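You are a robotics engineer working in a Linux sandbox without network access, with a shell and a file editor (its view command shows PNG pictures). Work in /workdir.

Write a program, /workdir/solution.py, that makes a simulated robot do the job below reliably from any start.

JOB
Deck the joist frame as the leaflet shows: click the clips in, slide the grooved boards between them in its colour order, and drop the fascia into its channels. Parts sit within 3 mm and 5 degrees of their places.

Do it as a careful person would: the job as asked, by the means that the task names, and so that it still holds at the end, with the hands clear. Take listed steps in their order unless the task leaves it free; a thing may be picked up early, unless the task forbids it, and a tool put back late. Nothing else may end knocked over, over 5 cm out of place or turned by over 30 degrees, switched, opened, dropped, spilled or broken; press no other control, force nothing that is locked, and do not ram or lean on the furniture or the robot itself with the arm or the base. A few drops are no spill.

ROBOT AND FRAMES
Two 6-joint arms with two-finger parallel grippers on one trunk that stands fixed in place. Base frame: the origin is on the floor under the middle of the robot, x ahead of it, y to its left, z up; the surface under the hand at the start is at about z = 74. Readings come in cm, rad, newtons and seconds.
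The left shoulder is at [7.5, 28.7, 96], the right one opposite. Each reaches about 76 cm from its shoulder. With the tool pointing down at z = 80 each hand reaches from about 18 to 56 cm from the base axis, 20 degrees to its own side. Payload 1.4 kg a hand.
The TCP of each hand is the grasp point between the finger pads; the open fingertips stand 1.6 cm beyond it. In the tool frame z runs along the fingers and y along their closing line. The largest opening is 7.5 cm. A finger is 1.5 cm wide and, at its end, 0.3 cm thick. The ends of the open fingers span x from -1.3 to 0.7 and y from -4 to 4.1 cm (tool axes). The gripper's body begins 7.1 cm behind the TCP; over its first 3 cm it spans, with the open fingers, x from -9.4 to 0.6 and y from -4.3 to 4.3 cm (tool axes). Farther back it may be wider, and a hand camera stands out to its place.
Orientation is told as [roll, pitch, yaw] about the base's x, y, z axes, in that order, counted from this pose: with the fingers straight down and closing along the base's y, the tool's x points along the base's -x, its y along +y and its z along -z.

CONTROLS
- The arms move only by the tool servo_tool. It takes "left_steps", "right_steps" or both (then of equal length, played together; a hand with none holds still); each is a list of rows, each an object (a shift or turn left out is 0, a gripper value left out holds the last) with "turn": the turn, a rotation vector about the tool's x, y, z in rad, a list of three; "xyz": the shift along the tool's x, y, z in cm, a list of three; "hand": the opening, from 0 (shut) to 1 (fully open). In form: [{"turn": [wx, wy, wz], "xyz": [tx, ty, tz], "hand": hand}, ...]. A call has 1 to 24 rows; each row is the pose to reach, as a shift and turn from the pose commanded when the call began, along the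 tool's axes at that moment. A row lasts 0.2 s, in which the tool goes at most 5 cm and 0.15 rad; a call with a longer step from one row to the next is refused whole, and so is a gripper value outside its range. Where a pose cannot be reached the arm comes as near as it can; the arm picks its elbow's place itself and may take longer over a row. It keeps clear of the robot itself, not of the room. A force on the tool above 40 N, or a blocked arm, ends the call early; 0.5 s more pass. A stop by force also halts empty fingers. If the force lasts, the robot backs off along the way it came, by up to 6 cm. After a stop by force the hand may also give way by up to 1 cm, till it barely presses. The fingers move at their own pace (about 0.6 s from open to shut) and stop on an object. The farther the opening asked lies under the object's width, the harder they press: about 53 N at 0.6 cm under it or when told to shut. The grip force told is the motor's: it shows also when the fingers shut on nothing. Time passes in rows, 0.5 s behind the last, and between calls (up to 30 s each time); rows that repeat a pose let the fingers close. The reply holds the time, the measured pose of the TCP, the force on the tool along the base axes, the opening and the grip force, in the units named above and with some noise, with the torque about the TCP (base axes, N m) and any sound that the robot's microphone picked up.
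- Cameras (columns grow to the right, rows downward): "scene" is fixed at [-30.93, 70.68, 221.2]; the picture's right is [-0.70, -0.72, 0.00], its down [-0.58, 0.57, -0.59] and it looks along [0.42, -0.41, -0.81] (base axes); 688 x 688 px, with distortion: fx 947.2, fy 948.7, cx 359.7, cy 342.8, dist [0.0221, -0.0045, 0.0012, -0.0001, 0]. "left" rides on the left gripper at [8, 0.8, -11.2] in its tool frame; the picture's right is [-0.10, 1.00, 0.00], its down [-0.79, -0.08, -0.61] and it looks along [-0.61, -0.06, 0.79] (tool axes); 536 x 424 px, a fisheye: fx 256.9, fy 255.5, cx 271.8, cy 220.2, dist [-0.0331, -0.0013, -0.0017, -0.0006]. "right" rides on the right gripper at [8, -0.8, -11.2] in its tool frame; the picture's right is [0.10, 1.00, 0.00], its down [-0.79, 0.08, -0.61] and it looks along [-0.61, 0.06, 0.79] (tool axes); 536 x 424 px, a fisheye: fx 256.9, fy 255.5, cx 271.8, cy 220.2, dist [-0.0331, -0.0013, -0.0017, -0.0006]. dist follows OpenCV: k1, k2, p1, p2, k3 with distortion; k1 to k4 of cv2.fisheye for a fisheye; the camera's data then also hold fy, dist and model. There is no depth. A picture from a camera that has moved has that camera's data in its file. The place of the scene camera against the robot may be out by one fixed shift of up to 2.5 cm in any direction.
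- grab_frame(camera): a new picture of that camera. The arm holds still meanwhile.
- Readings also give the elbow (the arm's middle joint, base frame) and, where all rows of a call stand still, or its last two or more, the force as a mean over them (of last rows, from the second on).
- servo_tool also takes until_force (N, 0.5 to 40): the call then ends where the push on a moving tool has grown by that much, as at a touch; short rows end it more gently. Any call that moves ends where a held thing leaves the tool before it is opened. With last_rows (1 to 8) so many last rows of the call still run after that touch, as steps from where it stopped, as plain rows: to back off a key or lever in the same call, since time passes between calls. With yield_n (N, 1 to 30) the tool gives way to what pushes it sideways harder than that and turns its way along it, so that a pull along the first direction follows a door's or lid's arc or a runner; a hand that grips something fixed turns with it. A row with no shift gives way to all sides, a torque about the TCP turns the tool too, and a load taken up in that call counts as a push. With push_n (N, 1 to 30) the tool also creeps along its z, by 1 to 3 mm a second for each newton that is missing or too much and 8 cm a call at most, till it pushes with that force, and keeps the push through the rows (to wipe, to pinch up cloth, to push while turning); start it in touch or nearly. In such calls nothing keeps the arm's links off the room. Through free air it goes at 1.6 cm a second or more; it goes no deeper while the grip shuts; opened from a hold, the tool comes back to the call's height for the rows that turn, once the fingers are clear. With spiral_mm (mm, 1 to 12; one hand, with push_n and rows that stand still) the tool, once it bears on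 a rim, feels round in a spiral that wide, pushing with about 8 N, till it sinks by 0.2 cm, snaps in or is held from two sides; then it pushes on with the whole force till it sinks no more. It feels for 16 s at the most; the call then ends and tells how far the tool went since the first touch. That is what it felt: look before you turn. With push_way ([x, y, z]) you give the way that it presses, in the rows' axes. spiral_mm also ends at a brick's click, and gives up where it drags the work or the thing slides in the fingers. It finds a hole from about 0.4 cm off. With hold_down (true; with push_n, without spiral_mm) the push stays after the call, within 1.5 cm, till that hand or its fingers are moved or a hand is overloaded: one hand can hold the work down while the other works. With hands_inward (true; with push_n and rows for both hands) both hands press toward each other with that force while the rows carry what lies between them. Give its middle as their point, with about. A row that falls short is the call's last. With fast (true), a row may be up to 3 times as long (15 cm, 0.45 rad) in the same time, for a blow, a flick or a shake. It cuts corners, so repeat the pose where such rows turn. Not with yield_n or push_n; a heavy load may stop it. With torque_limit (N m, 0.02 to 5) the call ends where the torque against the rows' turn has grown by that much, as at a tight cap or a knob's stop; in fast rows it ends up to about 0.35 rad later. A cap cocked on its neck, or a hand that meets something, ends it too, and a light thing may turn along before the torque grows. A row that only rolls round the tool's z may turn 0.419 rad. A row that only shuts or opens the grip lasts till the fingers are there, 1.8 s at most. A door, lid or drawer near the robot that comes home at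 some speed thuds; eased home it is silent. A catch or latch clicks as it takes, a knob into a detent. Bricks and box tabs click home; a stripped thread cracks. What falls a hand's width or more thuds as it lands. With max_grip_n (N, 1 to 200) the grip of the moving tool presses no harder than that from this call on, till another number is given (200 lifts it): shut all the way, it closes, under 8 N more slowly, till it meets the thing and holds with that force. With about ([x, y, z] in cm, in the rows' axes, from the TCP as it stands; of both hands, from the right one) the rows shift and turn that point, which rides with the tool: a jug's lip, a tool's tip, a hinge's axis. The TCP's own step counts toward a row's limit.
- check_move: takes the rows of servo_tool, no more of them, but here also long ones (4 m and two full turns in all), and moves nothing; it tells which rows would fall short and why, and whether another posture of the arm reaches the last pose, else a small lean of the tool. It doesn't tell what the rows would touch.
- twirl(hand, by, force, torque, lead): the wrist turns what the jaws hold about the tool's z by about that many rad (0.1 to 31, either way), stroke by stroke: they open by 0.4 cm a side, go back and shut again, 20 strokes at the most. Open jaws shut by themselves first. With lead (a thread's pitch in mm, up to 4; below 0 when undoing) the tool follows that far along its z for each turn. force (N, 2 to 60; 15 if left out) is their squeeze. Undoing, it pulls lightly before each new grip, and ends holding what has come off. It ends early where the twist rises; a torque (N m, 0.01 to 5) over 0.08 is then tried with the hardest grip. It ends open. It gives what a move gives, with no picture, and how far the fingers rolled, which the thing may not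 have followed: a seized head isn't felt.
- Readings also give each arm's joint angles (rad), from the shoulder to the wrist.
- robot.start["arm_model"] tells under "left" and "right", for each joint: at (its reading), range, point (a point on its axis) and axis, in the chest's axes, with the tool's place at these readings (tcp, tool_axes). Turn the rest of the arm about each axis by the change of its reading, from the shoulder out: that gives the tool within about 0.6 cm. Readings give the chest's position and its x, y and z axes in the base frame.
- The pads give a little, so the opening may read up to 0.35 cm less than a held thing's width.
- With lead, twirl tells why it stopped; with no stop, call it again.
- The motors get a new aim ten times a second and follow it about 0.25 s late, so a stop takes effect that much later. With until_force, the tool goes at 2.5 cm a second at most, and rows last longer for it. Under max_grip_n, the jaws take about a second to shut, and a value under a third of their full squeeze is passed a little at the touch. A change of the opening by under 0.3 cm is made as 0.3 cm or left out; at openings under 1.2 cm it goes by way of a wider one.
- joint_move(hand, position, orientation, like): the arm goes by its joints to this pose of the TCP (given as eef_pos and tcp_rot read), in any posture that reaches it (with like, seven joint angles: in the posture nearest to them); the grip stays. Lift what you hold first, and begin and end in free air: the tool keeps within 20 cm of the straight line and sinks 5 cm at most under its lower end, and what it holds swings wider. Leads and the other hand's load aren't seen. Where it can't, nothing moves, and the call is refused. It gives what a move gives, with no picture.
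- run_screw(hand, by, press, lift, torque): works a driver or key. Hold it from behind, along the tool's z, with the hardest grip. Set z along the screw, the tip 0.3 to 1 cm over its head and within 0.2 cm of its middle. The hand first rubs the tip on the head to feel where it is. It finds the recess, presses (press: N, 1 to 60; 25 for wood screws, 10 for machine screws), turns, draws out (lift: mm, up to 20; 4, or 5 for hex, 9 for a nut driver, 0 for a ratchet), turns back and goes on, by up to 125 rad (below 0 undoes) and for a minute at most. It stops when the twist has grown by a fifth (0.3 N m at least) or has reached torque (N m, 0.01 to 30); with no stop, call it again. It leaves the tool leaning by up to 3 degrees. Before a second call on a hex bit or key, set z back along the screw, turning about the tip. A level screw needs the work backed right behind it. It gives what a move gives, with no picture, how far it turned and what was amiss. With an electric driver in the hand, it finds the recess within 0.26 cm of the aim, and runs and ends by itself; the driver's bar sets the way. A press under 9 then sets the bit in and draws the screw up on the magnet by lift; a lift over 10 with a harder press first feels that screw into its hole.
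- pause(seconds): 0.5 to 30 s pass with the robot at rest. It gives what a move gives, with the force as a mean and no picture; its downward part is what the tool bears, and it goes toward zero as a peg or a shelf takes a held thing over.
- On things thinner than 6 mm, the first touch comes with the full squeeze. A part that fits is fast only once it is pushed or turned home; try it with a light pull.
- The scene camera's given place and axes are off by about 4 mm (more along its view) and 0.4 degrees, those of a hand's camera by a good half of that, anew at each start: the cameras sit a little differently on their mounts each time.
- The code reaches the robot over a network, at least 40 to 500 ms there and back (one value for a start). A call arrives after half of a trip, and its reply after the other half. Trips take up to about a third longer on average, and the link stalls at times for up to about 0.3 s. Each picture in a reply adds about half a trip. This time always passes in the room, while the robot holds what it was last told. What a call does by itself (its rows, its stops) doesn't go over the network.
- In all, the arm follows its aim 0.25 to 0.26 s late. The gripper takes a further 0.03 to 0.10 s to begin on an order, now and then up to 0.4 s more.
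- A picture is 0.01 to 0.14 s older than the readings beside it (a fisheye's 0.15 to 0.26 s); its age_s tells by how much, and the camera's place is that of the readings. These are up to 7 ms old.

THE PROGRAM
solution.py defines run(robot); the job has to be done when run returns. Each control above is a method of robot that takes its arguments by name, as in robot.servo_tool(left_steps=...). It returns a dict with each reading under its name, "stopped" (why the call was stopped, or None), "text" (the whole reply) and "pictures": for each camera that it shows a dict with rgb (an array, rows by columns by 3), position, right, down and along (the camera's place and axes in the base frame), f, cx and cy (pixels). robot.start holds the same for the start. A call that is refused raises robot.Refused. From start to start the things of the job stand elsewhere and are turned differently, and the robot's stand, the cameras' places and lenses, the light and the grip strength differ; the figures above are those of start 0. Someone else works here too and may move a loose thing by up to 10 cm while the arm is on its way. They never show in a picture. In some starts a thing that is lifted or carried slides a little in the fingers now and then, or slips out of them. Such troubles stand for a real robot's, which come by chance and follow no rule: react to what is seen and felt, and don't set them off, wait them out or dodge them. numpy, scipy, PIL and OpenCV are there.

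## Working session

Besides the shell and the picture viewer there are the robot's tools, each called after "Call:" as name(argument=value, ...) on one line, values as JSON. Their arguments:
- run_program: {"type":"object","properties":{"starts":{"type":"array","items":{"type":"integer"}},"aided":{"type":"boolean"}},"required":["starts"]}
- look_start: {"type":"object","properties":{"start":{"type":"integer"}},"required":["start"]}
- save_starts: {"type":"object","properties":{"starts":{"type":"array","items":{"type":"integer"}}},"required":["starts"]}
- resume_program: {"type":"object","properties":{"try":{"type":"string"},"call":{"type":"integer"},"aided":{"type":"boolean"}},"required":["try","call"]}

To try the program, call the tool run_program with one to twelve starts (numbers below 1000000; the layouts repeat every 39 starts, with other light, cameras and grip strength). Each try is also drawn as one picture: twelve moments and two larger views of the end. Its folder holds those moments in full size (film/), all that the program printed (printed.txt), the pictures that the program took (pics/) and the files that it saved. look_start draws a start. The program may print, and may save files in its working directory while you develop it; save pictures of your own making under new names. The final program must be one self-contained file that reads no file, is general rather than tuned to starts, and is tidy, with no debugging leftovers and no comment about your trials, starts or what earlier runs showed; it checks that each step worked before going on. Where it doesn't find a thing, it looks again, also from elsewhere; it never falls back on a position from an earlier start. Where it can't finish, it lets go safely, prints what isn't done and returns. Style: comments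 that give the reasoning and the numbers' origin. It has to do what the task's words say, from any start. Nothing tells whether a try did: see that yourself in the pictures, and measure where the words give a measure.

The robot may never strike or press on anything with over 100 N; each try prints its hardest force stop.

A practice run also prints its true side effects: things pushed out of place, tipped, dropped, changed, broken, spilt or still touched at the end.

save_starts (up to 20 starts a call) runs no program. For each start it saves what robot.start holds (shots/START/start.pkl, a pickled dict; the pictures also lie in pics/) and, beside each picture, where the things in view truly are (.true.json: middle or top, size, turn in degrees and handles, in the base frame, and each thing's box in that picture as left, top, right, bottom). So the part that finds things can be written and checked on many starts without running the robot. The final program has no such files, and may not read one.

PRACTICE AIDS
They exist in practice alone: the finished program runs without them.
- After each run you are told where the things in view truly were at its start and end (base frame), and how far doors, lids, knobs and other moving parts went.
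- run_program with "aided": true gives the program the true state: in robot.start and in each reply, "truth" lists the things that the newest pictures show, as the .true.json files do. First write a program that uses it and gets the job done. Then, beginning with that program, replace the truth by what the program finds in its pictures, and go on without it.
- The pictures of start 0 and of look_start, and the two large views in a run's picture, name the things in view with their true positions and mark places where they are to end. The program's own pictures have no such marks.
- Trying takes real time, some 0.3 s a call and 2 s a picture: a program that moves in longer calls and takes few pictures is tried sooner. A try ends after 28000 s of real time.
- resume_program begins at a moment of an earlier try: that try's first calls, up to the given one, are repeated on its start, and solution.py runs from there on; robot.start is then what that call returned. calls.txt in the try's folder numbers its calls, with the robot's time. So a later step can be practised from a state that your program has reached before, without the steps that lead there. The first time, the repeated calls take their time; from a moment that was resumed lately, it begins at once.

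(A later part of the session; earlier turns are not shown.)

```bash
cd /workdir && cat src/50_room.py src/60_clips.py
```

```text
# ---------------------------------------------------------------------------
# The work place: what is where
# ---------------------------------------------------------------------------

UP = np.array([0.0, 0.0, 1.0])
# Tool poses (x, y, z, lean) of the left hand from which its camera overlooks the table; the right
# hand's are their mirror images. The first one is also where a hand waits, out of the other's way.
LOOKOUTS = [(31, 27, 102, 22), (25, 27, 102, 0), (36, 10, 102, 22), (38, 40, 100, 25), (26, 8, 102, 0)]
# The fascia, 7.5 cm high, is the tallest thing on the table; fingers and load pass 2.5 cm over it.
CLEAR = TABLE + 10


class Room:
    """Both hands and all that they have seen. The frame is screwed down, so it anchors every pose."""

    def __init__(self, robot):
        self.left, self.right = self.hands = Hand(robot, 'left'), Hand(robot, 'right')
        self.frame = None
        self.holder = Thing('clip holder', (10, 16, 2), WOOD, (-0.05, 0.19, 0.33))
        self.fascia = Thing('fascia', (25.6, 1.6, 7.5), LIGHT, (0.55, 0.0, 0.0))
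        self.grey = Thing('grey board', BOARD, WARM, (-0.05, 0.06, 0.09), spread=0.05)
        self.beige = Thing('beige board', BOARD, WOOD, (0.15, 0.18, 0.37))
        self.red = Thing('red board', BOARD, RED, (-0.8, 0.65, 0.28), spread=0.18)
        self.loose = [self.fascia, self.red, self.holder, self.beige, self.grey]  # the plainest to see first
        self.seats = list(HOLDER_SEATS)   # of the holder, with a clip in them
        self.parked = []                  # slots in which a clip stands loose
        self.clicked = []                 # slots in which a clip is home
        self.laid = []                    # lanes with a board

    # -- getting about ------------------------------------------------------

    def clearance(self, hand, T, gap, but=()):
        """Least distance of the hand in this pose from the things on the table and the robot's platform."""
        balls = hand_hull(hand.mirror, gap)
        boxes = [(np.eye(4), PLATFORM_BOX), (self.frame, LEAFLET_BOX)]
        boxes += [(self.frame, box) for box in FRAME_BOXES if 'frame' not in but]
        boxes += [(thing.T, box) for thing in self.loose if thing.T is not None and thing not in but
                  for box in [thing.box] + thing.solids]
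        centres = apply(T, balls[:, :3])
        return min((distance_to_box(centres, place, box) - balls[:, 3]).min() for place, box in boxes)

    def travel(self, hand, target, gap=None, height=CLEAR + 2):
        """Up to `height` (of the TCP), across, and down to the target; the other hand makes way first."""
        other = self.left if hand is self.right else self.right
        if norm(other.pose[:3, 3] - self.lookout(other)[:3, 3]) > 8:
            self.go(other, self.lookout(other))
        self.go(hand, target, gap, height)

    def go(self, hand, target, gap=None, height=CLEAR + 2):
        way = [target]
        if norm(hand.pose[:2, 3] - target[:2, 3]) > 3:
            way = [hand.drawn_in(shift(z=height - T[2, 3]) @ T) for T in (hand.pose, target) if T[2, 3] < height] + way
        if not hand.move(*way, gap=gap, rest=2):
            raise Setback(f'the {hand.side} arm was stopped on its way')
        # In free air the tool is within a centimetre of its true command, whatever a press has left over.
        if norm(hand.aim[:3, 3] - hand.reading[:3, 3]) > 1.0:
            hand.aim = hand.reading

    def lookout(self, hand, index=0):
        x, y, z, lean = LOOKOUTS[index]
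        return tool_at((x, -hand.mirror * y, z), lean)

    # -- the frame ----------------------------------------------------------

    def frame_edges(self):
        solids = [box for slot in self.parked + self.clicked for box in clip_solids(*slot)]
        solids += [((-8.6, 8.6), (y - 2.9, y + 2.9), (-0.1, BOARD[2] + 0.1)) for y in self.laid]
        return frame_shape(solids)

    def hide(self, view, camera, things):
        for thing in things:
            if thing.T is not None:
                view.cover(apply(inv(camera) @ thing.T, corners(thing.box)), 2)

    def spot_frame(self, hand, view):
        """The frame's pose before the camera, or None. The wrist may be tilted by 6 degrees from its reading."""
        shape, guesses = self.frame_edges(), []
        for roll in (-4, 0, 4):
            for pitch in (-4, 0, 4):
                camera = pose(hand.camera[:3, 3], (spin(roll, pitch) @ hand.camera)[:3, :3])
                merit, T = sweep(view, camera, TABLE + FRAME_HEIGHT, shape, np.arange(-9, 10, 3))[0]
                guesses.append((merit, inv(camera) @ T))
        guesses.sort(key=lambda guess: -guess[0])
        fit = max((search(view, shape, T, (1.5, 1.5, 1.5, 3, 3, 3), 8) for _, T in guesses[:4]), key=Fit.hits)
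        print('spot frame', fit.share, fit.count)  #DBG
        return fit.T if fit.share > 0.75 and fit.count > 150 else None

    def sight_frame(self, hand, view):
        """Correct the hand's pose by the frame in its picture; tells whether the frame showed."""
        shape = self.frame_edges()
        for starts in (1, 8):
            fit = search(view, shape, inv(hand.camera) @ self.frame, (1, 1, 1, 3, 3, 3), starts=starts)
            if fit.share > 0.85:
                break
        good = fit.share > 0.7 and fit.count > 50
        if good:
            hand.correct(self.frame @ inv(fit.T))
        print(f'   frame {fit.share:.2f}/{fit.count} offset {hand.offset} twist {np.degrees(rotvec(hand.twist))}')  #DBG
        return good

    def survey(self):
        """Calibrate both cameras and anchor the frame."""
        sightings = []
        for hand in self.hands:
            self.go(hand, self.lookout(hand), FULL_GAP)
        for hand in self.hands:
            calibrated = False
            for index in range(len(LOOKOUTS)):
                if index:
                    self.travel(hand, self.lookout(hand, index))
                calibrated = calibrated or hand.calibrate()
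                view = hand.look()
                seen = self.spot_frame(hand, view)
                if calibrated and seen is not None:
                    sightings.append((hand, view, inv(seen), hand.reading))
                    break
            else:
                raise Setback(f'the {hand.side} camera does not find the joist frame')
        # A hand's position reads far better than its turn, so the line between the hands gives the frame's heading.
        in_frame = np.array([(camera @ inv(hand.mount))[:2, 3] for hand, _, camera, _ in sightings])
        as_read = np.array([reading[:2, 3] for *_, reading in sightings])
        self.frame = spin(yaw=np.angle(complex(*(as_read[0] - as_read[1])) / complex(*(in_frame[0] - in_frame[1])), True))
        self.frame[:3, 3] = (*(as_read.mean(0) - self.frame[:2, :2] @ in_frame.mean(0)), TABLE + FRAME_HEIGHT)
        print('frame', show(self.frame))  #DBG
        for hand, view, camera, reading in sightings:
            camera = self.frame @ camera
            hand.correct(camera, reading)
            # The commonest hue before the frame and beside it is the bare table's.
            top, seen = view.from_above(view.colour, camera, TABLE)
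            off = np.abs(GRID - self.frame[:2, 3] + (4, 0))
            cells = top[seen & (off[..., 0] < 20) & (off[..., 1] < 36) & ((off[..., 0] > 13) | (off[..., 1] > 16))]
            hues = shade(cells)[:, 1:]
            alike = max((norm(hues - hue, axis=1) < 0.06 for hue in hues[::50]), key=np.sum)
            balance = np.median(cells[alike], 0) / MID
            hand.table_colour = hand.table_colour * balance
            view.colour /= balance
            print('table', hand.table_colour, alike.mean())  #DBG
        # The boards lie to the left of the frame, holder and fascia to its right.
        for hand, view, camera, _ in sightings[::-1]:
            self.spot(view, self.frame @ camera, [t for t in self.loose if (t.size == BOARD) == (hand is self.left)])

    # -- loose things -------------------------------------------------------

    def spot(self, view, camera, things):
        """Look all over one picture for these things."""
        for box in FRAME_BOXES:
            view.cover(apply(inv(camera) @ self.frame, corners(box)), 0)
        self.hide(view, camera, self.loose)
        self.holder.solids = [box for seat in self.seats for box in clip_solids(*seat)]
        for thing in things:
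            shape, likeness = thing.shape(), thing.likeness(view.colour).astype(np.float32)
            fits = [refine(view, thing.shape(inv(camera) @ T), inv(camera) @ T, (1, 1, 0.3, 1, 1, 4), (8, 6, 4, 3, 2, 2))
                    for _, T in sweep(view, camera, thing.height, shape, np.arange(-90, 90, 4), likeness, 4)]
            fits = [fit for fit in fits if thing.shows(view, fit, 0.6)]
            if fits:
                T = camera @ max(fits, key=Fit.hits).T
                thing.T = shift(*T[:2, 3], thing.height) @ spin(yaw=heading(T))
                self.hide(view, camera, [thing])
                print('spotted', thing.name, show(T))  #DBG

    def find(self, thing):
        """Go from lookout to lookout until the thing is seen."""
        hands = self.hands if thing.size == BOARD else self.hands[::-1]
        for hand, index in [(hand, index) for hand in hands for index in range(len(LOOKOUTS))]:
            if thing.T is not None:
                return
            self.travel(hand, self.lookout(hand, index), FULL_GAP)
            view = hand.look()
            self.sight_frame(hand, view)
            self.spot(view, hand.camera, [thing])
        if thing.T is None:
            raise Setback(f'the {thing.name} is nowhere to be seen')

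    def sight(self, hand, thing, view=None):
        """From close by: update where the thing lies, and the hand's tilt and height by it."""
        view = view or hand.look()
        guess = inv(hand.camera) @ thing.T
        for starts in (1, 8):
            fit = search(view, thing.shape(guess), guess, (1, 1, 0.7, 2, 2, 4), starts=starts)
            if fit.share > 0.9:
                break
        if not thing.shows(view, fit, 0.35):
            thing.T = None
            raise Setback(f'the {thing.name} is not where it was')
        hand.correct(levelled(hand.camera, fit.T, thing.height))
        thing.T = hand.camera @ fit.T
        print('   at', show(thing.T), 'twist', np.degrees(rotvec(hand.twist)))  #DBG


# ---------------------------------------------------------------------------
# Clips
# ---------------------------------------------------------------------------

FINGERTIP = shift(0.6, 0, 1.6)  # its corner on the camera's side, the lowest point of a leaning finger
# The fingertips pinch the fin just above the wings, which end 1.34 cm up, and a little before its middle.
CLIP_GRIP, CLIP_GAP = (-0.35, 0, 1.5), 1.7
CLIP_LEANS = (30, 25, 35, 20, 40, 15, 45, 50)
SLOTS = [(x, y) for x in (JOIST_X, -JOIST_X) for y in SLOT_YS]  # the leaflet's order: far joist first


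def clip_grasp(place, lean, above=0.0):
    return place @ shift(z=above) @ tool_at(CLIP_GRIP, lean) @ inv(FINGERTIP)


def between_pads(T):
    """A held thing's pose in tool axes as the pads leave it: centred, and turned about the closing line only."""
    return shift(T[0, 3], 0, T[2, 3]) @ spin(pitch=np.degrees(np.arctan2(T[0, 2], T[2, 2])))


def facing_away(T):
    """Of a symmetric thing's two headings, the one that points away from the robot."""
    return T @ spin(yaw=180) if T[0, 0] < 0 else T


class Clipper:
    """Takes clips from the holder by their fins and clicks them into the joists."""

    def __init__(self, room):
        self.room = room

    def slot_pose(self, slot):
        return self.room.frame @ shift(*slot)

    def seat_pose(self, seat):
        return facing_away(self.room.holder.T @ shift(*seat))

    def grips(self, place, hands, but):
        """The (hand, lean) pairs that can stand over this place and at it, with what each costs."""
        costs = {}
        for hand in hands:
            for lean in CLIP_LEANS:
                low = clip_grasp(place, lean)
                if self.room.clearance(hand, low, CLIP_GAP, but) > 1.0 and hand.reaches(low) and \
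                        hand.reaches(clip_grasp(place, lean, 3.5)):
                    # Much lean flattens the camera's view, and a stretched arm is soft.
                    costs[hand, lean] = abs(lean - 28) / 10 + 6 * max(0, 1.0 - hand.arm.solve(hand.as_read(low))[2])
        return costs

    def route(self, slot):
        """The next hop (source, hand, lean, target) of a clip on its way to this slot.

        Where no hand reaches both ends, the clip is first stood loose in a free slot, there to be taken anew.
        """
        room = self.room
        free = {s: self.grips(self.slot_pose(s), room.hands, ['frame']) for s in SLOTS if s not in room.clicked}
        if room.parked:
            sources = {('slot', s): free[s] for s in room.parked}
        else:
            room.find(room.holder)
            sources = {('seat', s): self.grips(self.seat_pose(s), room.hands, [room.holder]) for s in room.seats}

        def hops(first, second):
            return [(first[grip] + second[grip], grip) for grip in first if grip in second]

        options = []
        for source, grips in sources.items():
            options += [(cost, source, *grip, slot) for cost, grip in hops(grips, free[slot])]
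            for relay in free:
                onward = [cost for cost, _ in hops(free[relay], free[slot])]
                if relay != slot and relay not in room.parked and onward:
                    extra = min(onward) + (5 if relay[0] == slot[0] else 9)
                    options += [(cost + extra, source, *grip, relay) for cost, grip in hops(grips, free[relay])]
        if not options:
            raise Setback('no hand can bring a clip to its slot')
        return min(options, key=lambda option: option[0])[1:]

    def take(self, source, hand, lean):
        """Pull a clip out of the holder or a slot; gives its pose in tool axes."""
        room, (kind, spot) = self.room, source

        def place():
            return self.seat_pose(spot) if kind == 'seat' else self.slot_pose(spot) @ shift(z=0.1)

        def sight():
            if kind == 'seat':
                room.sight(hand, room.holder)
            elif not room.sight_frame(hand, hand.look()):
                raise Setback('the frame does not show')

        room.travel(hand, hand.drawn_in(clip_grasp(place(), lean, 5 if kind == 'seat' else 4)), CLIP_GAP)
        sight()
        # Line up 0.8 cm over the fin's top, then come down astride it.
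        for _ in range(2):
            hand.settle(clip_grasp(place(), lean, 1.8), 0.15, above=0.3)
            sight()
            if norm((clip_grasp(place(), lean) - hand.pose)[:2, 3]) < 0.25:
                break
        hand.settle(clip_grasp(place(), lean), 0.25, 3, 0.2)
        print('  grasp off', show(inv(place()) @ hand.pose @ FINGERTIP))  #DBG
        hand.grip(0)
        sight()
        held = between_pads(inv(hand.pose) @ place())
        print('  held', show(held), 'tip', show(inv(held) @ FINGERTIP))  #DBG
        if not 0.35 < hand.gap < 0.9:
            hand.grip(CLIP_GAP)
            hand.slide(4 * UP)
            raise Setback('the fingers missed the fin')
        (room.seats if kind == 'seat' else room.parked).remove(spot)
        room.holder.solids = [box for seat in room.seats for box in clip_solids(*seat)]
        hand.slide(3 * UP, pace=0.9, rest=0)
        return held

    def sight_held(self, hand, held):
        """Picture of frame and held clip: corrects the hand and gives the clip's pose in tool axes."""
        view, to_camera = hand.look(), inv(hand.mount)
        fit = refine(view, silhouette(view, to_camera @ held, CLIP_PARTS), to_camera @ held,
                     (0.08, 0.03, 0.08, 0.5, 2, 0.5), (4, 3, 2, 2))
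        print(f'   clip {fit.share:.2f}/{fit.count} moved {show(inv(held) @ hand.mount @ fit.T)}')  #DBG
        if fit.share > 0.6:
            held = hand.mount @ fit.T
        view.cover(apply(to_camera @ held, corners(CLIP_BOX)), 2)
        if not self.room.sight_frame(hand, view):
            raise Setback('the frame does not show')
        return held

    def set(self, hand, held, slot, click):
        """Stand the held clip in a slot, and push it home if it is to stay there."""
        room, place = self.room, self.slot_pose(slot)

        def tool(above):
            return place @ shift(z=above) @ inv(held)

        room.travel(hand, hand.drawn_in(tool(4.5)), height=CLEAR + 4)
        held = self.sight_held(hand, held)
        for attempt in range(3):
            for _ in range(3):
                hand.settle(tool(CLIP_TENON + 0.45), 0.08)
                held = self.sight_held(hand, held)
                off = (inv(place) @ hand.pose @ held)[:3, 3]
                print('  over slot', show(inv(place) @ hand.pose @ held))  #DBG
                if norm(off[:2]) < 0.12:
                    break
            # Unclicked, the clip stands 0.2 cm high. On the rim, this command makes a push of about 6 N.
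            hand.slide(-(off[2] + 0.3) * UP, pace=0.5)
            if (inv(place) @ hand.pose @ held)[2, 3] > 0.7:
                hand.press(-UP, 3, spiral_mm=4)
            print('  in slot', show(inv(place) @ hand.pose @ held))  #DBG
            if (inv(place) @ hand.pose @ held)[2, 3] < 0.7:
                break
            hand.slide(2 * UP)
        else:
            raise Setback('the clip does not find its slot')
        snapped = False
        for force in (22, 30):  # it takes 15 to 18 N
            if click and not snapped:
                hand.send([shift(z=-0.5 * row) @ hand.aim for row in range(1, 25)], until_force=force)
                snapped = hand.told('snap')
        hand.grip(CLIP_GAP)
        hand.slide(3 * UP - hand.pose[:3, 2], pace=1.5)
        (room.clicked if snapped else room.parked).append(slot)

    def fill(self):
        for slot in SLOTS:
            while slot not in self.room.clicked:
                source, hand, lean, target = self.route(slot)
                print('HOP', source, hand.side, lean, target)  #DBG
                self.set(hand, self.take(source, hand, lean), target, target == slot)
                mark(self.room)  #DBG
```

```bash
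cd /workdir && cat src/89_dev.py x5.py; ls runs/011_start4; cat runs/011_start4/trace.txt | cut -c1-200 | head -150
```

```text
import glob, io, os, sys, time, traceback  #DBG
class Counter:  #DBG
    def __init__(s, robot): s.robot, s.n, s.start, s.t, s.marks, s.truth = robot, 0, robot.start, 0, [], None  #DBG
    def __getattr__(s, name):  #DBG
        if name == 'Refused': return s.robot.Refused  #DBG
        def call(**k):  #DBG
            s.n += 1; r = getattr(s.robot, name)(**k); s.last = name; s.t = r.get('time_s', s.t); s.truth = r.get('truth', s.truth); return r  #DBG
        return call  #DBG
class Pk(pickle.Pickler):  #DBG
    def persistent_id(s, o): return 'robot' if isinstance(o, Counter) else ('cls:' + o.__name__ if isinstance(o, type) and globals().get(o.__name__) is o and o.__name__ not in ('Rotation',) else None)  #DBG
def mark(room, label=''):  #DBG
    c = room.left.robot  #DBG
    if c.last != 'servo_tool': return  #DBG
    for h in room.hands: h.reply = {k: v for k, v in h.reply.items() if k != 'pictures'}  #DBG
    Pk(open(f'ck_{c.t:.1f}.pkl', 'wb')).dump((c.n, room)); print(f'MARK {label} call {c.n} t {c.t}')  #DBG
def load_room(path, c):  #DBG
    class U(pickle.Unpickler):  #DBG
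        def persistent_load(s, p): return c if p == 'robot' else globals()[p[4:]]  #DBG
    return U(open(path, 'rb')).load()  #DBG
def dev_room(robot):  #DBG
    c = Counter(robot); t = robot.start['time_s']  #DBG
    if t == 0: return Room(c)  #DBG
    start = os.getcwd().split('_start')[-1]  #DBG
    c.n, room = load_room(sorted(glob.glob(f'/workdir/runs/*_start{start}/ck_{t:.1f}.pkl'))[-1], c)  #DBG
    for k, v in vars(Room(c)).items(): vars(room).setdefault(k, v)  #DBG
    for h in room.hands: h.note(robot.start)  #DBG
    return room  #DBG
def dev_run(robot, job):  #DBG
    out = sys.stdout; sys.stdout = open('trace.txt', 'w', buffering=1); t0 = time.time()  #DBG
    try: job(dev_room(robot))  #DBG
    except Exception: traceback.print_exc(file=sys.stdout); print(traceback.format_exc()[-600:], file=out)  #DBG
    finally:  #DBG
        sys.stdout = out; pickle.dump(LOG, open('log.pkl', 'wb'))  #DBG
        print(''.join(l for l in open('trace.txt') if l.startswith('!')), f'{len(LOG)} pics {time.time() - t0:.0f}s')  #DBG
def job(room):
    if room.frame is None: room.survey()
    Clipper(room).fill()
    for h in room.hands: room.go(h,room.lookout(h))
    mark(room)
def run(robot): dev_run(robot,job)
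calls.txt
ck_115.8.pkl
ck_150.3.pkl
ck_177.9.pkl
ck_199.0.pkl
ck_225.0.pkl
ck_284.2.pkl
ck_309.9.pkl
ck_338.8.pkl
ck_34.6.pkl
ck_343.7.pkl
ck_62.0.pkl
ck_87.5.pkl
film
film.png
log.pkl
pics
printed.txt
solution.py
trace.txt
   l t=2.4 n=9 at [ 30.93  27.13 101.77] lag [-0.07  0.13 -0.23] F [-0.3 -0.8  0.1] gap 7.5  
   r t=5.0 n=10 at [ 30.95 -26.91 102.01] lag [-0.05  0.09  0.01] F [ 0.5 -0.1  1.3] gap 7.5  
   pic 0 left
calib left 0.9722222222222222 72 [  7.92   0.86 -11.2 ] [-37.57   0.19  95.55]
   pic 1 left
spot frame 0.9744408945686901 313
   pic 2 right
calib right 1.0 72 [  7.86  -0.94 -10.97] [-37.67  -0.12  84.28]
   pic 3 right
spot frame 0.9877300613496932 326
frame [53.25  9.91 79.  ] [0.   0.   0.04]
table [165.57 140.9  113.78] 0.6298360390921574
table [125.36 115.26  93.39] 0.5736013036393265
   fascia 1.00/150 like 0.98
   fascia 0.83/164 like 0.98
   fascia 0.96/143 like 0.98
   fascia 0.74/164 like 0.98
spotted fascia [27.61 -7.37 80.86] [ -1.59   1.02 -89.36]
   clip holder 1.00/130 like 0.96
   clip holder 0.71/97 like 0.93
   clip holder 0.45/137 like 0.93
   clip holder 0.74/97 like 0.94
spotted clip holder [ 52.95 -21.6   76.09] [-0.24 -0.29 11.24]
   red board 0.99/134 like 0.98
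   red board 0.68/134 like 0.97
   red board 0.68/134 like 0.98
   red board 0.64/134 like 0.97
spotted red board [35.32 32.33 76.02] [  0.02  -1.1  -91.31]
   beige board 1.00/79 like 0.98
   beige board 1.00/78 like 0.98
   beige board 0.50/112 like 0.97
   beige board 0.59/103 like 0.98
   grey board 0.89/133 like 0.97
   grey board 0.89/133 like 0.97
   grey board 0.87/133 like 0.97
   grey board 0.51/118 like 0.97
spotted grey board [54.94 32.28 76.53] [-0.9   0.34 11.81]
HOP ('seat', (-2.5, 5.7)) right 30 (-5.0, -9.6)
   r t=13.1 n=13 at [ 48.86 -16.54  84.62] lag [0.09 0.08 0.44] F [ 0.2 -0.1 -0.5] gap 1.65  
   pic 4 right
   clip holder 1.00/105 like 0.86
   at [ 52.94 -21.33  76.  ] [-0.  -0.  11.1] twist [ 0.71 -1.87 -0.45]
   r t=14.8 n=5 at [ 48.89 -16.23  80.88] lag [0.2  0.19 0.33] F [0.2 0.5 0.3] gap 1.65  
   r t=15.8 n=2 at [ 48.6  -16.43  80.63] lag [ 0.03  0.1  -0.03] F [ 0.5  0.8 -0.6] gap 1.65  
   r t=16.8 n=2 at [ 48.64 -16.47  80.67] lag [-0.1  -0.03 -0.35] F [-0.9 -0.4 -0.7] gap 1.65  
   pic 5 right
   clip holder 1.00/85 like 0.78
   at [ 52.99 -21.51  76.  ] [ 0.    0.   10.78] twist [ 0.71 -1.95 -0.45]
   r t=18.2 n=3 at [ 49.13 -16.4   79.89] lag [0.17 0.06 0.35] F [ 3.5  2.3 -0.9] gap 1.65  
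   r t=19.2 n=2 at [ 48.87 -16.47  79.2 ] lag [0.18 0.09 0.36] F [-4.7 -0.9  2.1] gap 1.66  
  grasp off [-0.32  0.03  1.51] [-179.96   30.25 -179.77]
   r t=20.4 n=3 at [ 48.98 -16.39  79.32] lag [0.29 0.17 0.48] F [-0.8  0.1  1. ] gap 0.56  
   pic 6 right
   clip holder 1.00/93 like 0.87
   at [ 52.99 -21.46  76.  ] [-0.   -0.   10.53] twist [ 0.76 -1.89 -0.45]
  held [1.25 0.   3.15] [180.  -30.6 180. ] tip [-0.23  0.    1.67] [180.   30.6 180. ]
   r t=22.3 n=6 at [ 48.4  -16.6   81.41] lag [-0.28 -0.05 -0.46] F [ 0.4  0.5 -0.4] gap 0.56  
   r t=25.3 n=12 at [47.77  0.22 87.14] lag [ 0.04 -0.09  0.29] F [-0.7 -0.3  0. ] gap 0.56  
   pic 7 right
   clip 0.98/49 moved [ 0.12 -0.    0.1 ] [ 0.01 -1.3   0.18]
   frame 0.98/295 offset [-0.12  0.21  0.16] twist [ 0.63 -1.92 -0.29]
   r t=27.1 n=5 at [47.55  0.27 83.86] lag [-0.09 -0.14  0.23] F [-1.5 -0.2  0.5] gap 0.56  
   r t=28.0 n=2 at [47.64  0.28 83.83] lag [-0.14 -0.18  0.15] F [-1.  -1.4  0.8] gap 0.56  
   swinging 0.08645062253071971
   pic 8 right
   clip 0.84/50 moved [ 0.03  0.   -0.  ] [-0.05 -0.67  0.14]
   frame 0.97/271 offset [-0.15  0.28  0.14] twist [ 0.65 -1.87  0.  ]
  over slot [-0.04  0.02  1.55] [-0.3  -0.74  0.2 ]
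   r t=31.4 n=7 at [47.86  0.36 82.42] lag [ 0.11 -0.17  0.6 ] F [0.4 1.5 3.3] gap 0.56  
  in slot [0.22 0.03 0.16] [-0.25 -1.03  0.16]
   r t=32.8 n=3 at [47.81  0.42 82.41] lag [ 0.06 -0.11  0.59] F [1.  0.8 0.8] gap 1.66  
   r t=34.6 n=6 at [47.25  0.28 85.14] lag [-0.   -0.25 -0.54] F [ 0.   0.  -0.6] gap 1.66  
MARK  call 27 t 34.6
HOP ('slot', (-5.0, -9.6)) left 30 (5.0, 9.6)
   r t=38.9 n=16 at [ 30.97 -26.98 101.91] lag [-0.03  0.02 -0.09] F [ 1.6 -0.3 -0.6] gap 1.66  
   l t=42.5 n=15 at [47.57  0.41 86.43] lag [-0.06  0.1   0.14] F [-1.1  1.3 -0.8] gap 1.7  
   pic 9 left
   frame 0.98/283 offset [-0.17 -0.3   0.13] twist [-1.23 -1.03 -0.4 ]
   l t=44.0 n=4 at [47.66  0.27 84.29] lag [-0.02  0.06  0.35] F [ 5.4 -3.7  0.1] gap 1.7  
   pic 10 left
   frame 0.96/269 offset [-0.16 -0.36  0.17] twist [-1.29 -0.88 -0.46]
   l t=45.6 n=4 at [47.7   0.15 82.42] lag [ 0.06 -0.1   0.48] F [2.2 0.2 1. ] gap 1.7  
  grasp off [-0.27 -0.16  1.63] [ 179.88   29.99 -179.94]
   l t=47.0 n=3 at [47.79  0.22 82.41] lag [ 0.15 -0.03  0.47] F [ 0.1 -0.3  2.3] gap 0.56  
   pic 11 left
   frame 0.94/248 offset [-0.28 -0.36  0.15] twist [-1.27 -0.97 -0.67]
  held [1.16 0.   3.13] [180.   -30.36 180.  ] tip [-0.29  0.    1.61] [180.    30.36 180.  ]
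   l t=48.9 n=6 at [47.38  0.4  84.37] lag [-0.14  0.15 -0.55] F [ 0.8  0.  -0.7] gap 0.56  
   l t=52.1 n=13 at [57.59 19.6  87.1 ] lag [-0.07  0.08  0.31] F [ 0.8 -1.   0.9] gap 0.56  
   pic 12 left
   clip 0.98/45 moved [ 0.13 -0.01  0.12] [ 0.22 -1.45 -0.19]
   frame 0.98/203 offset [-0.17 -0.19  0.37] twist [-0.89 -1.43 -0.84]
   l t=53.8 n=5 at [57.62 19.54 83.77] lag [-0.06  0.09  0.23] F [-2.2 -0.7  0.2] gap 0.56  
   pic 13 left
   clip 0.91/46 moved [ 0.   -0.02 -0.03] [-0.06 -0.94 -0.2 ]
   frame 0.97/197 offset [-0.15 -0.12  0.35] twist [-0.94 -1.58 -0.75]
  over slot [0.03 0.07 1.52] [ 0.07 -1.1  -0.43]
   l t=56.0 n=7 at [57.77 19.57 82.35] lag [0.07 0.05 0.66] F [-1.3  0.   2.1] gap 0.56  
  in slot [0.17 0.02 0.13] [-0.08 -1.27 -0.51]
   l t=58.8 n=24 at [57.69 19.47 82.3 ] lag [-0.01 -0.05 12.61] F [ 3.9 -1.4  2.2] gap 0.56 {'until_force': 22} ['heard: snap', "stopped in row 11 (left hand): the force on the tool changed by as much
   l t=60.2 n=3 at [57.74 19.55 82.23] lag [ 0.05  0.08 -0.07] F [-1.4  0.1 -0.1] gap 1.66  
   l t=62.0 n=6 at [57.22 19.62 85.32] lag [ 0.02  0.14 -0.85] F [ 0.3 -0.5 -0.8] gap 1.66  
MARK  call 44 t 62.0
HOP ('seat', (-2.5, 1.9)) right 30 (-5.0, -9.6)
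   l t=66.5 n=15 at [ 31.53  27.   101.98] lag [ 0.53  0.   -0.02] F [1.  0.3 0.3] gap 1.66  
   r t=69.5 n=12 at [ 49.7  -20.3   84.57] lag [ 0.13 -0.14  0.39] F [-0.4 -0.2  0.6] gap 1.66  
   pic 14 right
   clip holder 1.00/126 like 0.84
   at [ 52.71 -21.22  76.  ] [ 0.   0.  12.2] twist [ 0.66 -2.13  0.  ]
   r t=71.5 n=6 at [ 49.23 -20.02  80.84] lag [ 0.12 -0.14  0.24] F [0.9 0.  0. ] gap 1.66  
   pic 15 right
   clip holder 1.00/95 like 0.71
   at [ 52.7  -21.17  76.  ] [ 0.   -0.   12.12] twist [ 0.63 -2.03  0.  ]
   r t=72.8 n=3 at [ 49.29 -19.88  79.3 ] lag [ 0.17 -0.06  0.35] F [-0.8  0.4  0.3] gap 1.66  
  grasp off [-0.27  0.08  1.61] [ 179.84   30.3  -179.91]
   r t=74.2 n=3 at [ 49.32 -19.91  79.26] lag [ 0.2  -0.09  0.31] F [ 0.4 -0.1  0.9] gap 0.56  
   pic 16 right
   clip holder 1.00/94 like 0.74
   at [ 52.67 -21.14  76.  ] [ 0.   -0.   11.62] twist [ 0.58 -2.02  0.  ]
  held [1.2  0.   3.11] [180.  -30.4 180. ] tip [-0.24  0.    1.6 ] [180.   30.4 180. ]
   r t=76.1 n=6 at [ 49.01 -20.14  81.43] lag [-0.11 -0.31 -0.55] F [ 2.   1.1 -2.6] gap 0.56  
   r t=79.5 n=14 at [47.92  0.18 87.12] lag [ 0.2  -0.13  0.33] F [-0.5  0.8  0.2] gap 0.56  
   pic 17 right
   clip 0.98/49 moved [ 0.09 -0.    0.07] [ 0.17 -0.75  0.14]
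   frame 0.97/273 offset [-0.11  0.19  0.15] twist [ 0.62 -1.91 -0.26]
   r t=81.2 n=5 at [47.6   0.38 83.89] lag [ 0.13 -0.07  0.34] F [1.7 1.4 0.9] gap 0.56  
   r t=82.2 n=2 at [47.65  0.32 83.77] lag [ 0.11 -0.06  0.23] F [-1.8 -1.2  0. ] gap 0.56  
   pic 18 right
   clip 0.80/50 moved [ 0.01 -0.   -0.04] [-0.07  0.15  0.16]
   frame 0.96/252 offset [-0.14  0.28  0.14] twist [ 0.64 -1.89 -0.04]
  over slot [-0.05  0.07  1.49] [-0.22  0.22  0.09]
   r t=84.4 n=7 at [47.75  0.42 82.4 ] lag [ 0.24 -0.05  0.66] F [0.6 0.  1.8] gap 0.56  
  in slot [0.09 0.08 0.13] [-0.22 -0.01  0.08]
   r t=85.8 n=3 at [47.81  0.5  82.34] lag [0.3  0.03 0.6 ] F [0.5 1.  0.7] gap 1.66  
   r t=87.5 n=6 at [47.13  0.04 85.09] lag [ 0.12 -0.44 -0.51] F [ 2.1  1.7 -0.5] gap 1.66  
MARK  call 61 t 87.5
HOP ('slot', (-5.0, -9.6)) left 30 (5.0, 3.2)
   r t=91.8 n=16 at [ 31.13 -27.09 101.7 ] lag [ 0.13 -0.09 -0.3 ] F [ 1.   0.7 -2.9] gap 1.66  
   l t=95.4 n=15 at [47.66  0.46 86.19] lag [ 0.03  0.15 -0.1 ] F [-1.3  0.6 -0.3] gap 1.66  
   pic 19 left
   frame 0.99/261 offset [-0.17 -0.27  0.15] twist [-1.25 -1.   -0.45]
   l t=96.7 n=3 at [47.6   0.27 84.27] lag [0.   0.11 0.09] F [0.2 0.6 1. ] gap 1.66  
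   pic 20 left
   frame 0.96/248 offset [-0.18 -0.25  0.11] twist [-1.26 -0.92 -0.49]
   l t=98.3 n=4 at [47.68  0.16 82.48] lag [ 0.05 -0.03  0.29] F [-1.  -0.3  0.2] gap 1.66  
  grasp off [-0.3  -0.15  1.7 ] [-179.93   29.91  179.95]
   l t=99.6 n=3 at [47.73  0.2  82.43] lag [0.1  0.01 0.24] F [0.8 0.4 1.3] gap 0.56  
   swinging 0.08133810849632027
   pic 21 left
   frame 0.94/231 offset [-0.13 -0.23  0.13] twist [-1.35 -1.01 -0.39]
```

```bash
cd /workdir; grep MARK runs/011_start4/trace.txt; cat tr.py dv.py vw.py lib.py; ls shots | head -50; ls runs/011_start4/film; grep -n "stopped in row" runs/011_start4/trace.txt | head -1
```

```text
MARK  call 27 t 34.6
MARK  call 44 t 62.0
MARK  call 61 t 87.5
MARK  call 80 t 115.8
MARK  call 105 t 150.3
MARK  call 124 t 177.9
MARK  call 141 t 199.0
MARK  call 158 t 225.0
MARK  call 194 t 284.2
MARK  call 211 t 309.9
MARK  call 230 t 338.8
MARK  call 232 t 343.7
import json,pickle,numpy as np
def truth(i):
    T={}
    for c in ['scene','left','right']:
        for t in json.load(open(f'shots/{i}/pics/000_{c}.true.json'))['things']:
            T[(t['name'],tuple(t['centre']))]=t
    return list(T.values())
if __name__=='__main__':
  for i in range(42):
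    T=truth(i)
    d=pickle.load(open(f'shots/{i}/start.pkl','rb'))
    s=f'{i:2d} '
    for n in ['grey','beige','red','white','clip holder']:
        for t in T:
            if t['name'].startswith(n): s+=f"{n[:4]} {t['centre'][0]:5.1f},{t['centre'][1]:5.1f},{t['centre'][2]:4.1f} {t['yaw']:5.0f} | "
    names=set(t['name'] for t in T)
    print(s,len(T),d['left_eef_pos'],d['right_eef_pos'], [n for n in names if not any(k in n for k in ['grooved','fascia','clip'])])
from core import *
from PIL import Image
from lib import sheet
def getlog(run): return pickle.load(open(f'runs/{run}/log.pkl','rb'))
class FakeRobot:
    def __init__(s,l): s.l=l
    def grab_frame(s,camera): return {'pictures':{camera:s.l['picture']}}
def mkview(l,**kw):
    h=Hand.__new__(Hand); h.robot=FakeRobot(l); h.side=l['side']; h.mirror=1 if h.side=='right' else -1; h.mount=l['mount']; h.table_colour=l.get('white',np.full(3,128.)); h.gap=l['gap']; h.reading=l['reading']; h.offset=np.zeros(3); h.twist=np.eye(3); h.reply={'time_s':0}
    import io,contextlib
    with contextlib.redirect_stdout(io.StringIO()): v=h.look(**kw)
    return v
def overlay(v,items,box=None,k=3,g=1.4,mask=False,label=None):
    im=(255*(v.rgb/255.)**(1/g)).astype(np.uint8)
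    if mask: im[v.free==0]=(im[v.free==0]*.6+np.array([0,0,100])*.4).astype(np.uint8)
    im=cv2.resize(im,None,fx=k,fy=k,interpolation=cv2.INTER_CUBIC)
    for shape,T in items:
        px,n,seen=shape.outline(v,T)
        for (u,w),s in zip(px,seen):
            if abs(u)<2000 and abs(w)<2000: cv2.circle(im,(int((u+.5)*k),int((w+.5)*k)),1,(0,255,255) if s else (255,0,0),-1)
    if box is not None: im=im[int(box[1]*k):int(box[3]*k),int(box[0]*k):int(box[2]*k)]
    im=np.ascontiguousarray(im[::-1,::-1])
    if label is not None: cv2.putText(im,str(label),(5,20),0,.6,(0,0,255),2)
    return im
import sys,pickle
from lib import *
def crops(run,idx,box=(212,130,332,250),k=4,cols=4,out='v/a.png',g=1.5):
    L=pickle.load(open(f'runs/{run}/log.pkl','rb')); ims=[]
    for i in idx:
        im=Image.fromarray(L[i]['picture']['rgb']).crop(box).rotate(180); im=im.resize((int(im.width*k),int(im.height*k)),Image.BICUBIC)
        im=(255*(np.array(im)/255.)**(1/g)).astype(np.uint8); cv2.putText(im,str(i),(5,20),0,.7,(0,0,255),2); ims.append(im)
    sheet(ims,cols,out)
import json, pickle, numpy as np, cv2
from PIL import Image
from scipy.spatial.transform import Rotation as Rot
def load(path):
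    d=json.load(open(path.replace('.png','.json')))
    d['rgb']=np.array(Image.open(path).convert('RGB'))
    return d
def camR(c): return np.array([c['right'],c['down'],c['along']],float).T
def proj_c(c,P):
    P=np.atleast_2d(P); k=c['dist']
    if c['model']=='fisheye':
        r=np.hypot(P[:,0],P[:,1]); t=np.arctan2(r,P[:,2]); t2=t*t
        s=t*(1+t2*(k[0]+t2*(k[1]+t2*(k[2]+t2*k[3]))))/np.maximum(r,1e-9)
        x,y=P[:,0]*s,P[:,1]*s
    else:
        a,b=P[:,0]/P[:,2],P[:,1]/P[:,2]; r2=a*a+b*b
        s=1+r2*(k[0]+r2*(k[1]+r2*k[4]))
        x=a*s+2*k[2]*a*b+k[3]*(r2+2*a*a); y=b*s+k[2]*(r2+2*b*b)+2*k[3]*a*b
    return np.stack([c['f']*x+c['cx'],c['fy']*y+c['cy']],1)
def proj(c,P): return proj_c(c,(np.atleast_2d(P)-np.array(c['position']))@camR(c))
def rays_c(c,uv):
    uv=np.atleast_2d(np.array(uv,float)); k=c['dist']
    x=(uv[:,0]-c['cx'])/c['f']; y=(uv[:,1]-c['cy'])/c['fy']
    if c['model']=='fisheye':
        d=np.hypot(x,y); t=d.copy()
        for _ in range(8):
            t2=t*t; t=d/(1+t2*(k[0]+t2*(k[1]+t2*(k[2]+t2*k[3]))))
        s=np.sin(t)/np.maximum(d,1e-9)
        return np.stack([x*s,y*s,np.cos(t)],1)
    p=cv2.undistortPoints(np.stack([x,y],1)[:,None],np.eye(3),np.array(k,float))[:,0]
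    v=np.c_[p,np.ones(len(p))]; return v/np.linalg.norm(v,axis=1)[:,None]
def rays(c,uv): return rays_c(c,uv)@camR(c).T
def hit(c,uv,z):
    r=rays(c,uv); p=np.array(c['position']); return p+r*((z-p[2])/r[:,2])[:,None]
def ortho(c,z,x0,x1,y0,y1,s=10):
    # top view: up is +x, left is +y
    X,Y=np.meshgrid(np.arange(x1,x0,-1/s),np.arange(y1,y0,-1/s),indexing='ij')
    uv=proj(c,np.stack([X.ravel(),Y.ravel(),np.full(X.size,z)],1)).astype(np.float32)
    return cv2.remap(c['rgb'],uv[:,0].reshape(X.shape),uv[:,1].reshape(X.shape),cv2.INTER_CUBIC)
def zoom(path,box,k,out,rot=False,gain=1):
    im=Image.open(path).convert('RGB').crop(box); im=im.resize((im.width*k,im.height*k),Image.BICUBIC)
    if gain!=1: im=Image.fromarray((255*(np.array(im)/255.)**(1/gain)).astype(np.uint8))
    if rot: im=im.rotate(180)
    im.save(out)
def sheet(ims,cols,out):
    ims=[Image.fromarray(i) if isinstance(i,np.ndarray) else i for i in ims]
    w=max(i.width for i in ims); h=max(i.height for i in ims)
    W=Image.new('RGB',(w*cols,h*((len(ims)+cols-1)//cols)))
    for j,i in enumerate(ims): W.paste(i,((j%cols)*w,(j//cols)*h))
    W.save(out)
0
1
10
11
12
13
14
15
16
17
18
19
2
20
21
22
23
24
25
26
27
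28
29
3
30
31
32
33
34
35
36
37
38
39
4
40
41
5
6
7
8
9
00_0s.png
01_18s.png
02_44s.png
03_67s.png
04_86s.png
05_105s.png
06_136s.png
07_164s.png
08_196s.png
09_232s.png
10_307s.png
11_344s.png
100:   l t=58.8 n=24 at [57.69 19.47 82.3 ] lag [-0.01 -0.05 12.61] F [ 3.9 -1.4  2.2] gap 0.56 {'until_force': 22} ['heard: snap', "stopped in row 11 (left hand): the force on the tool changed by as much as was asked; the commanded pose now lies on the row's line, as far along as the tool got"]
```

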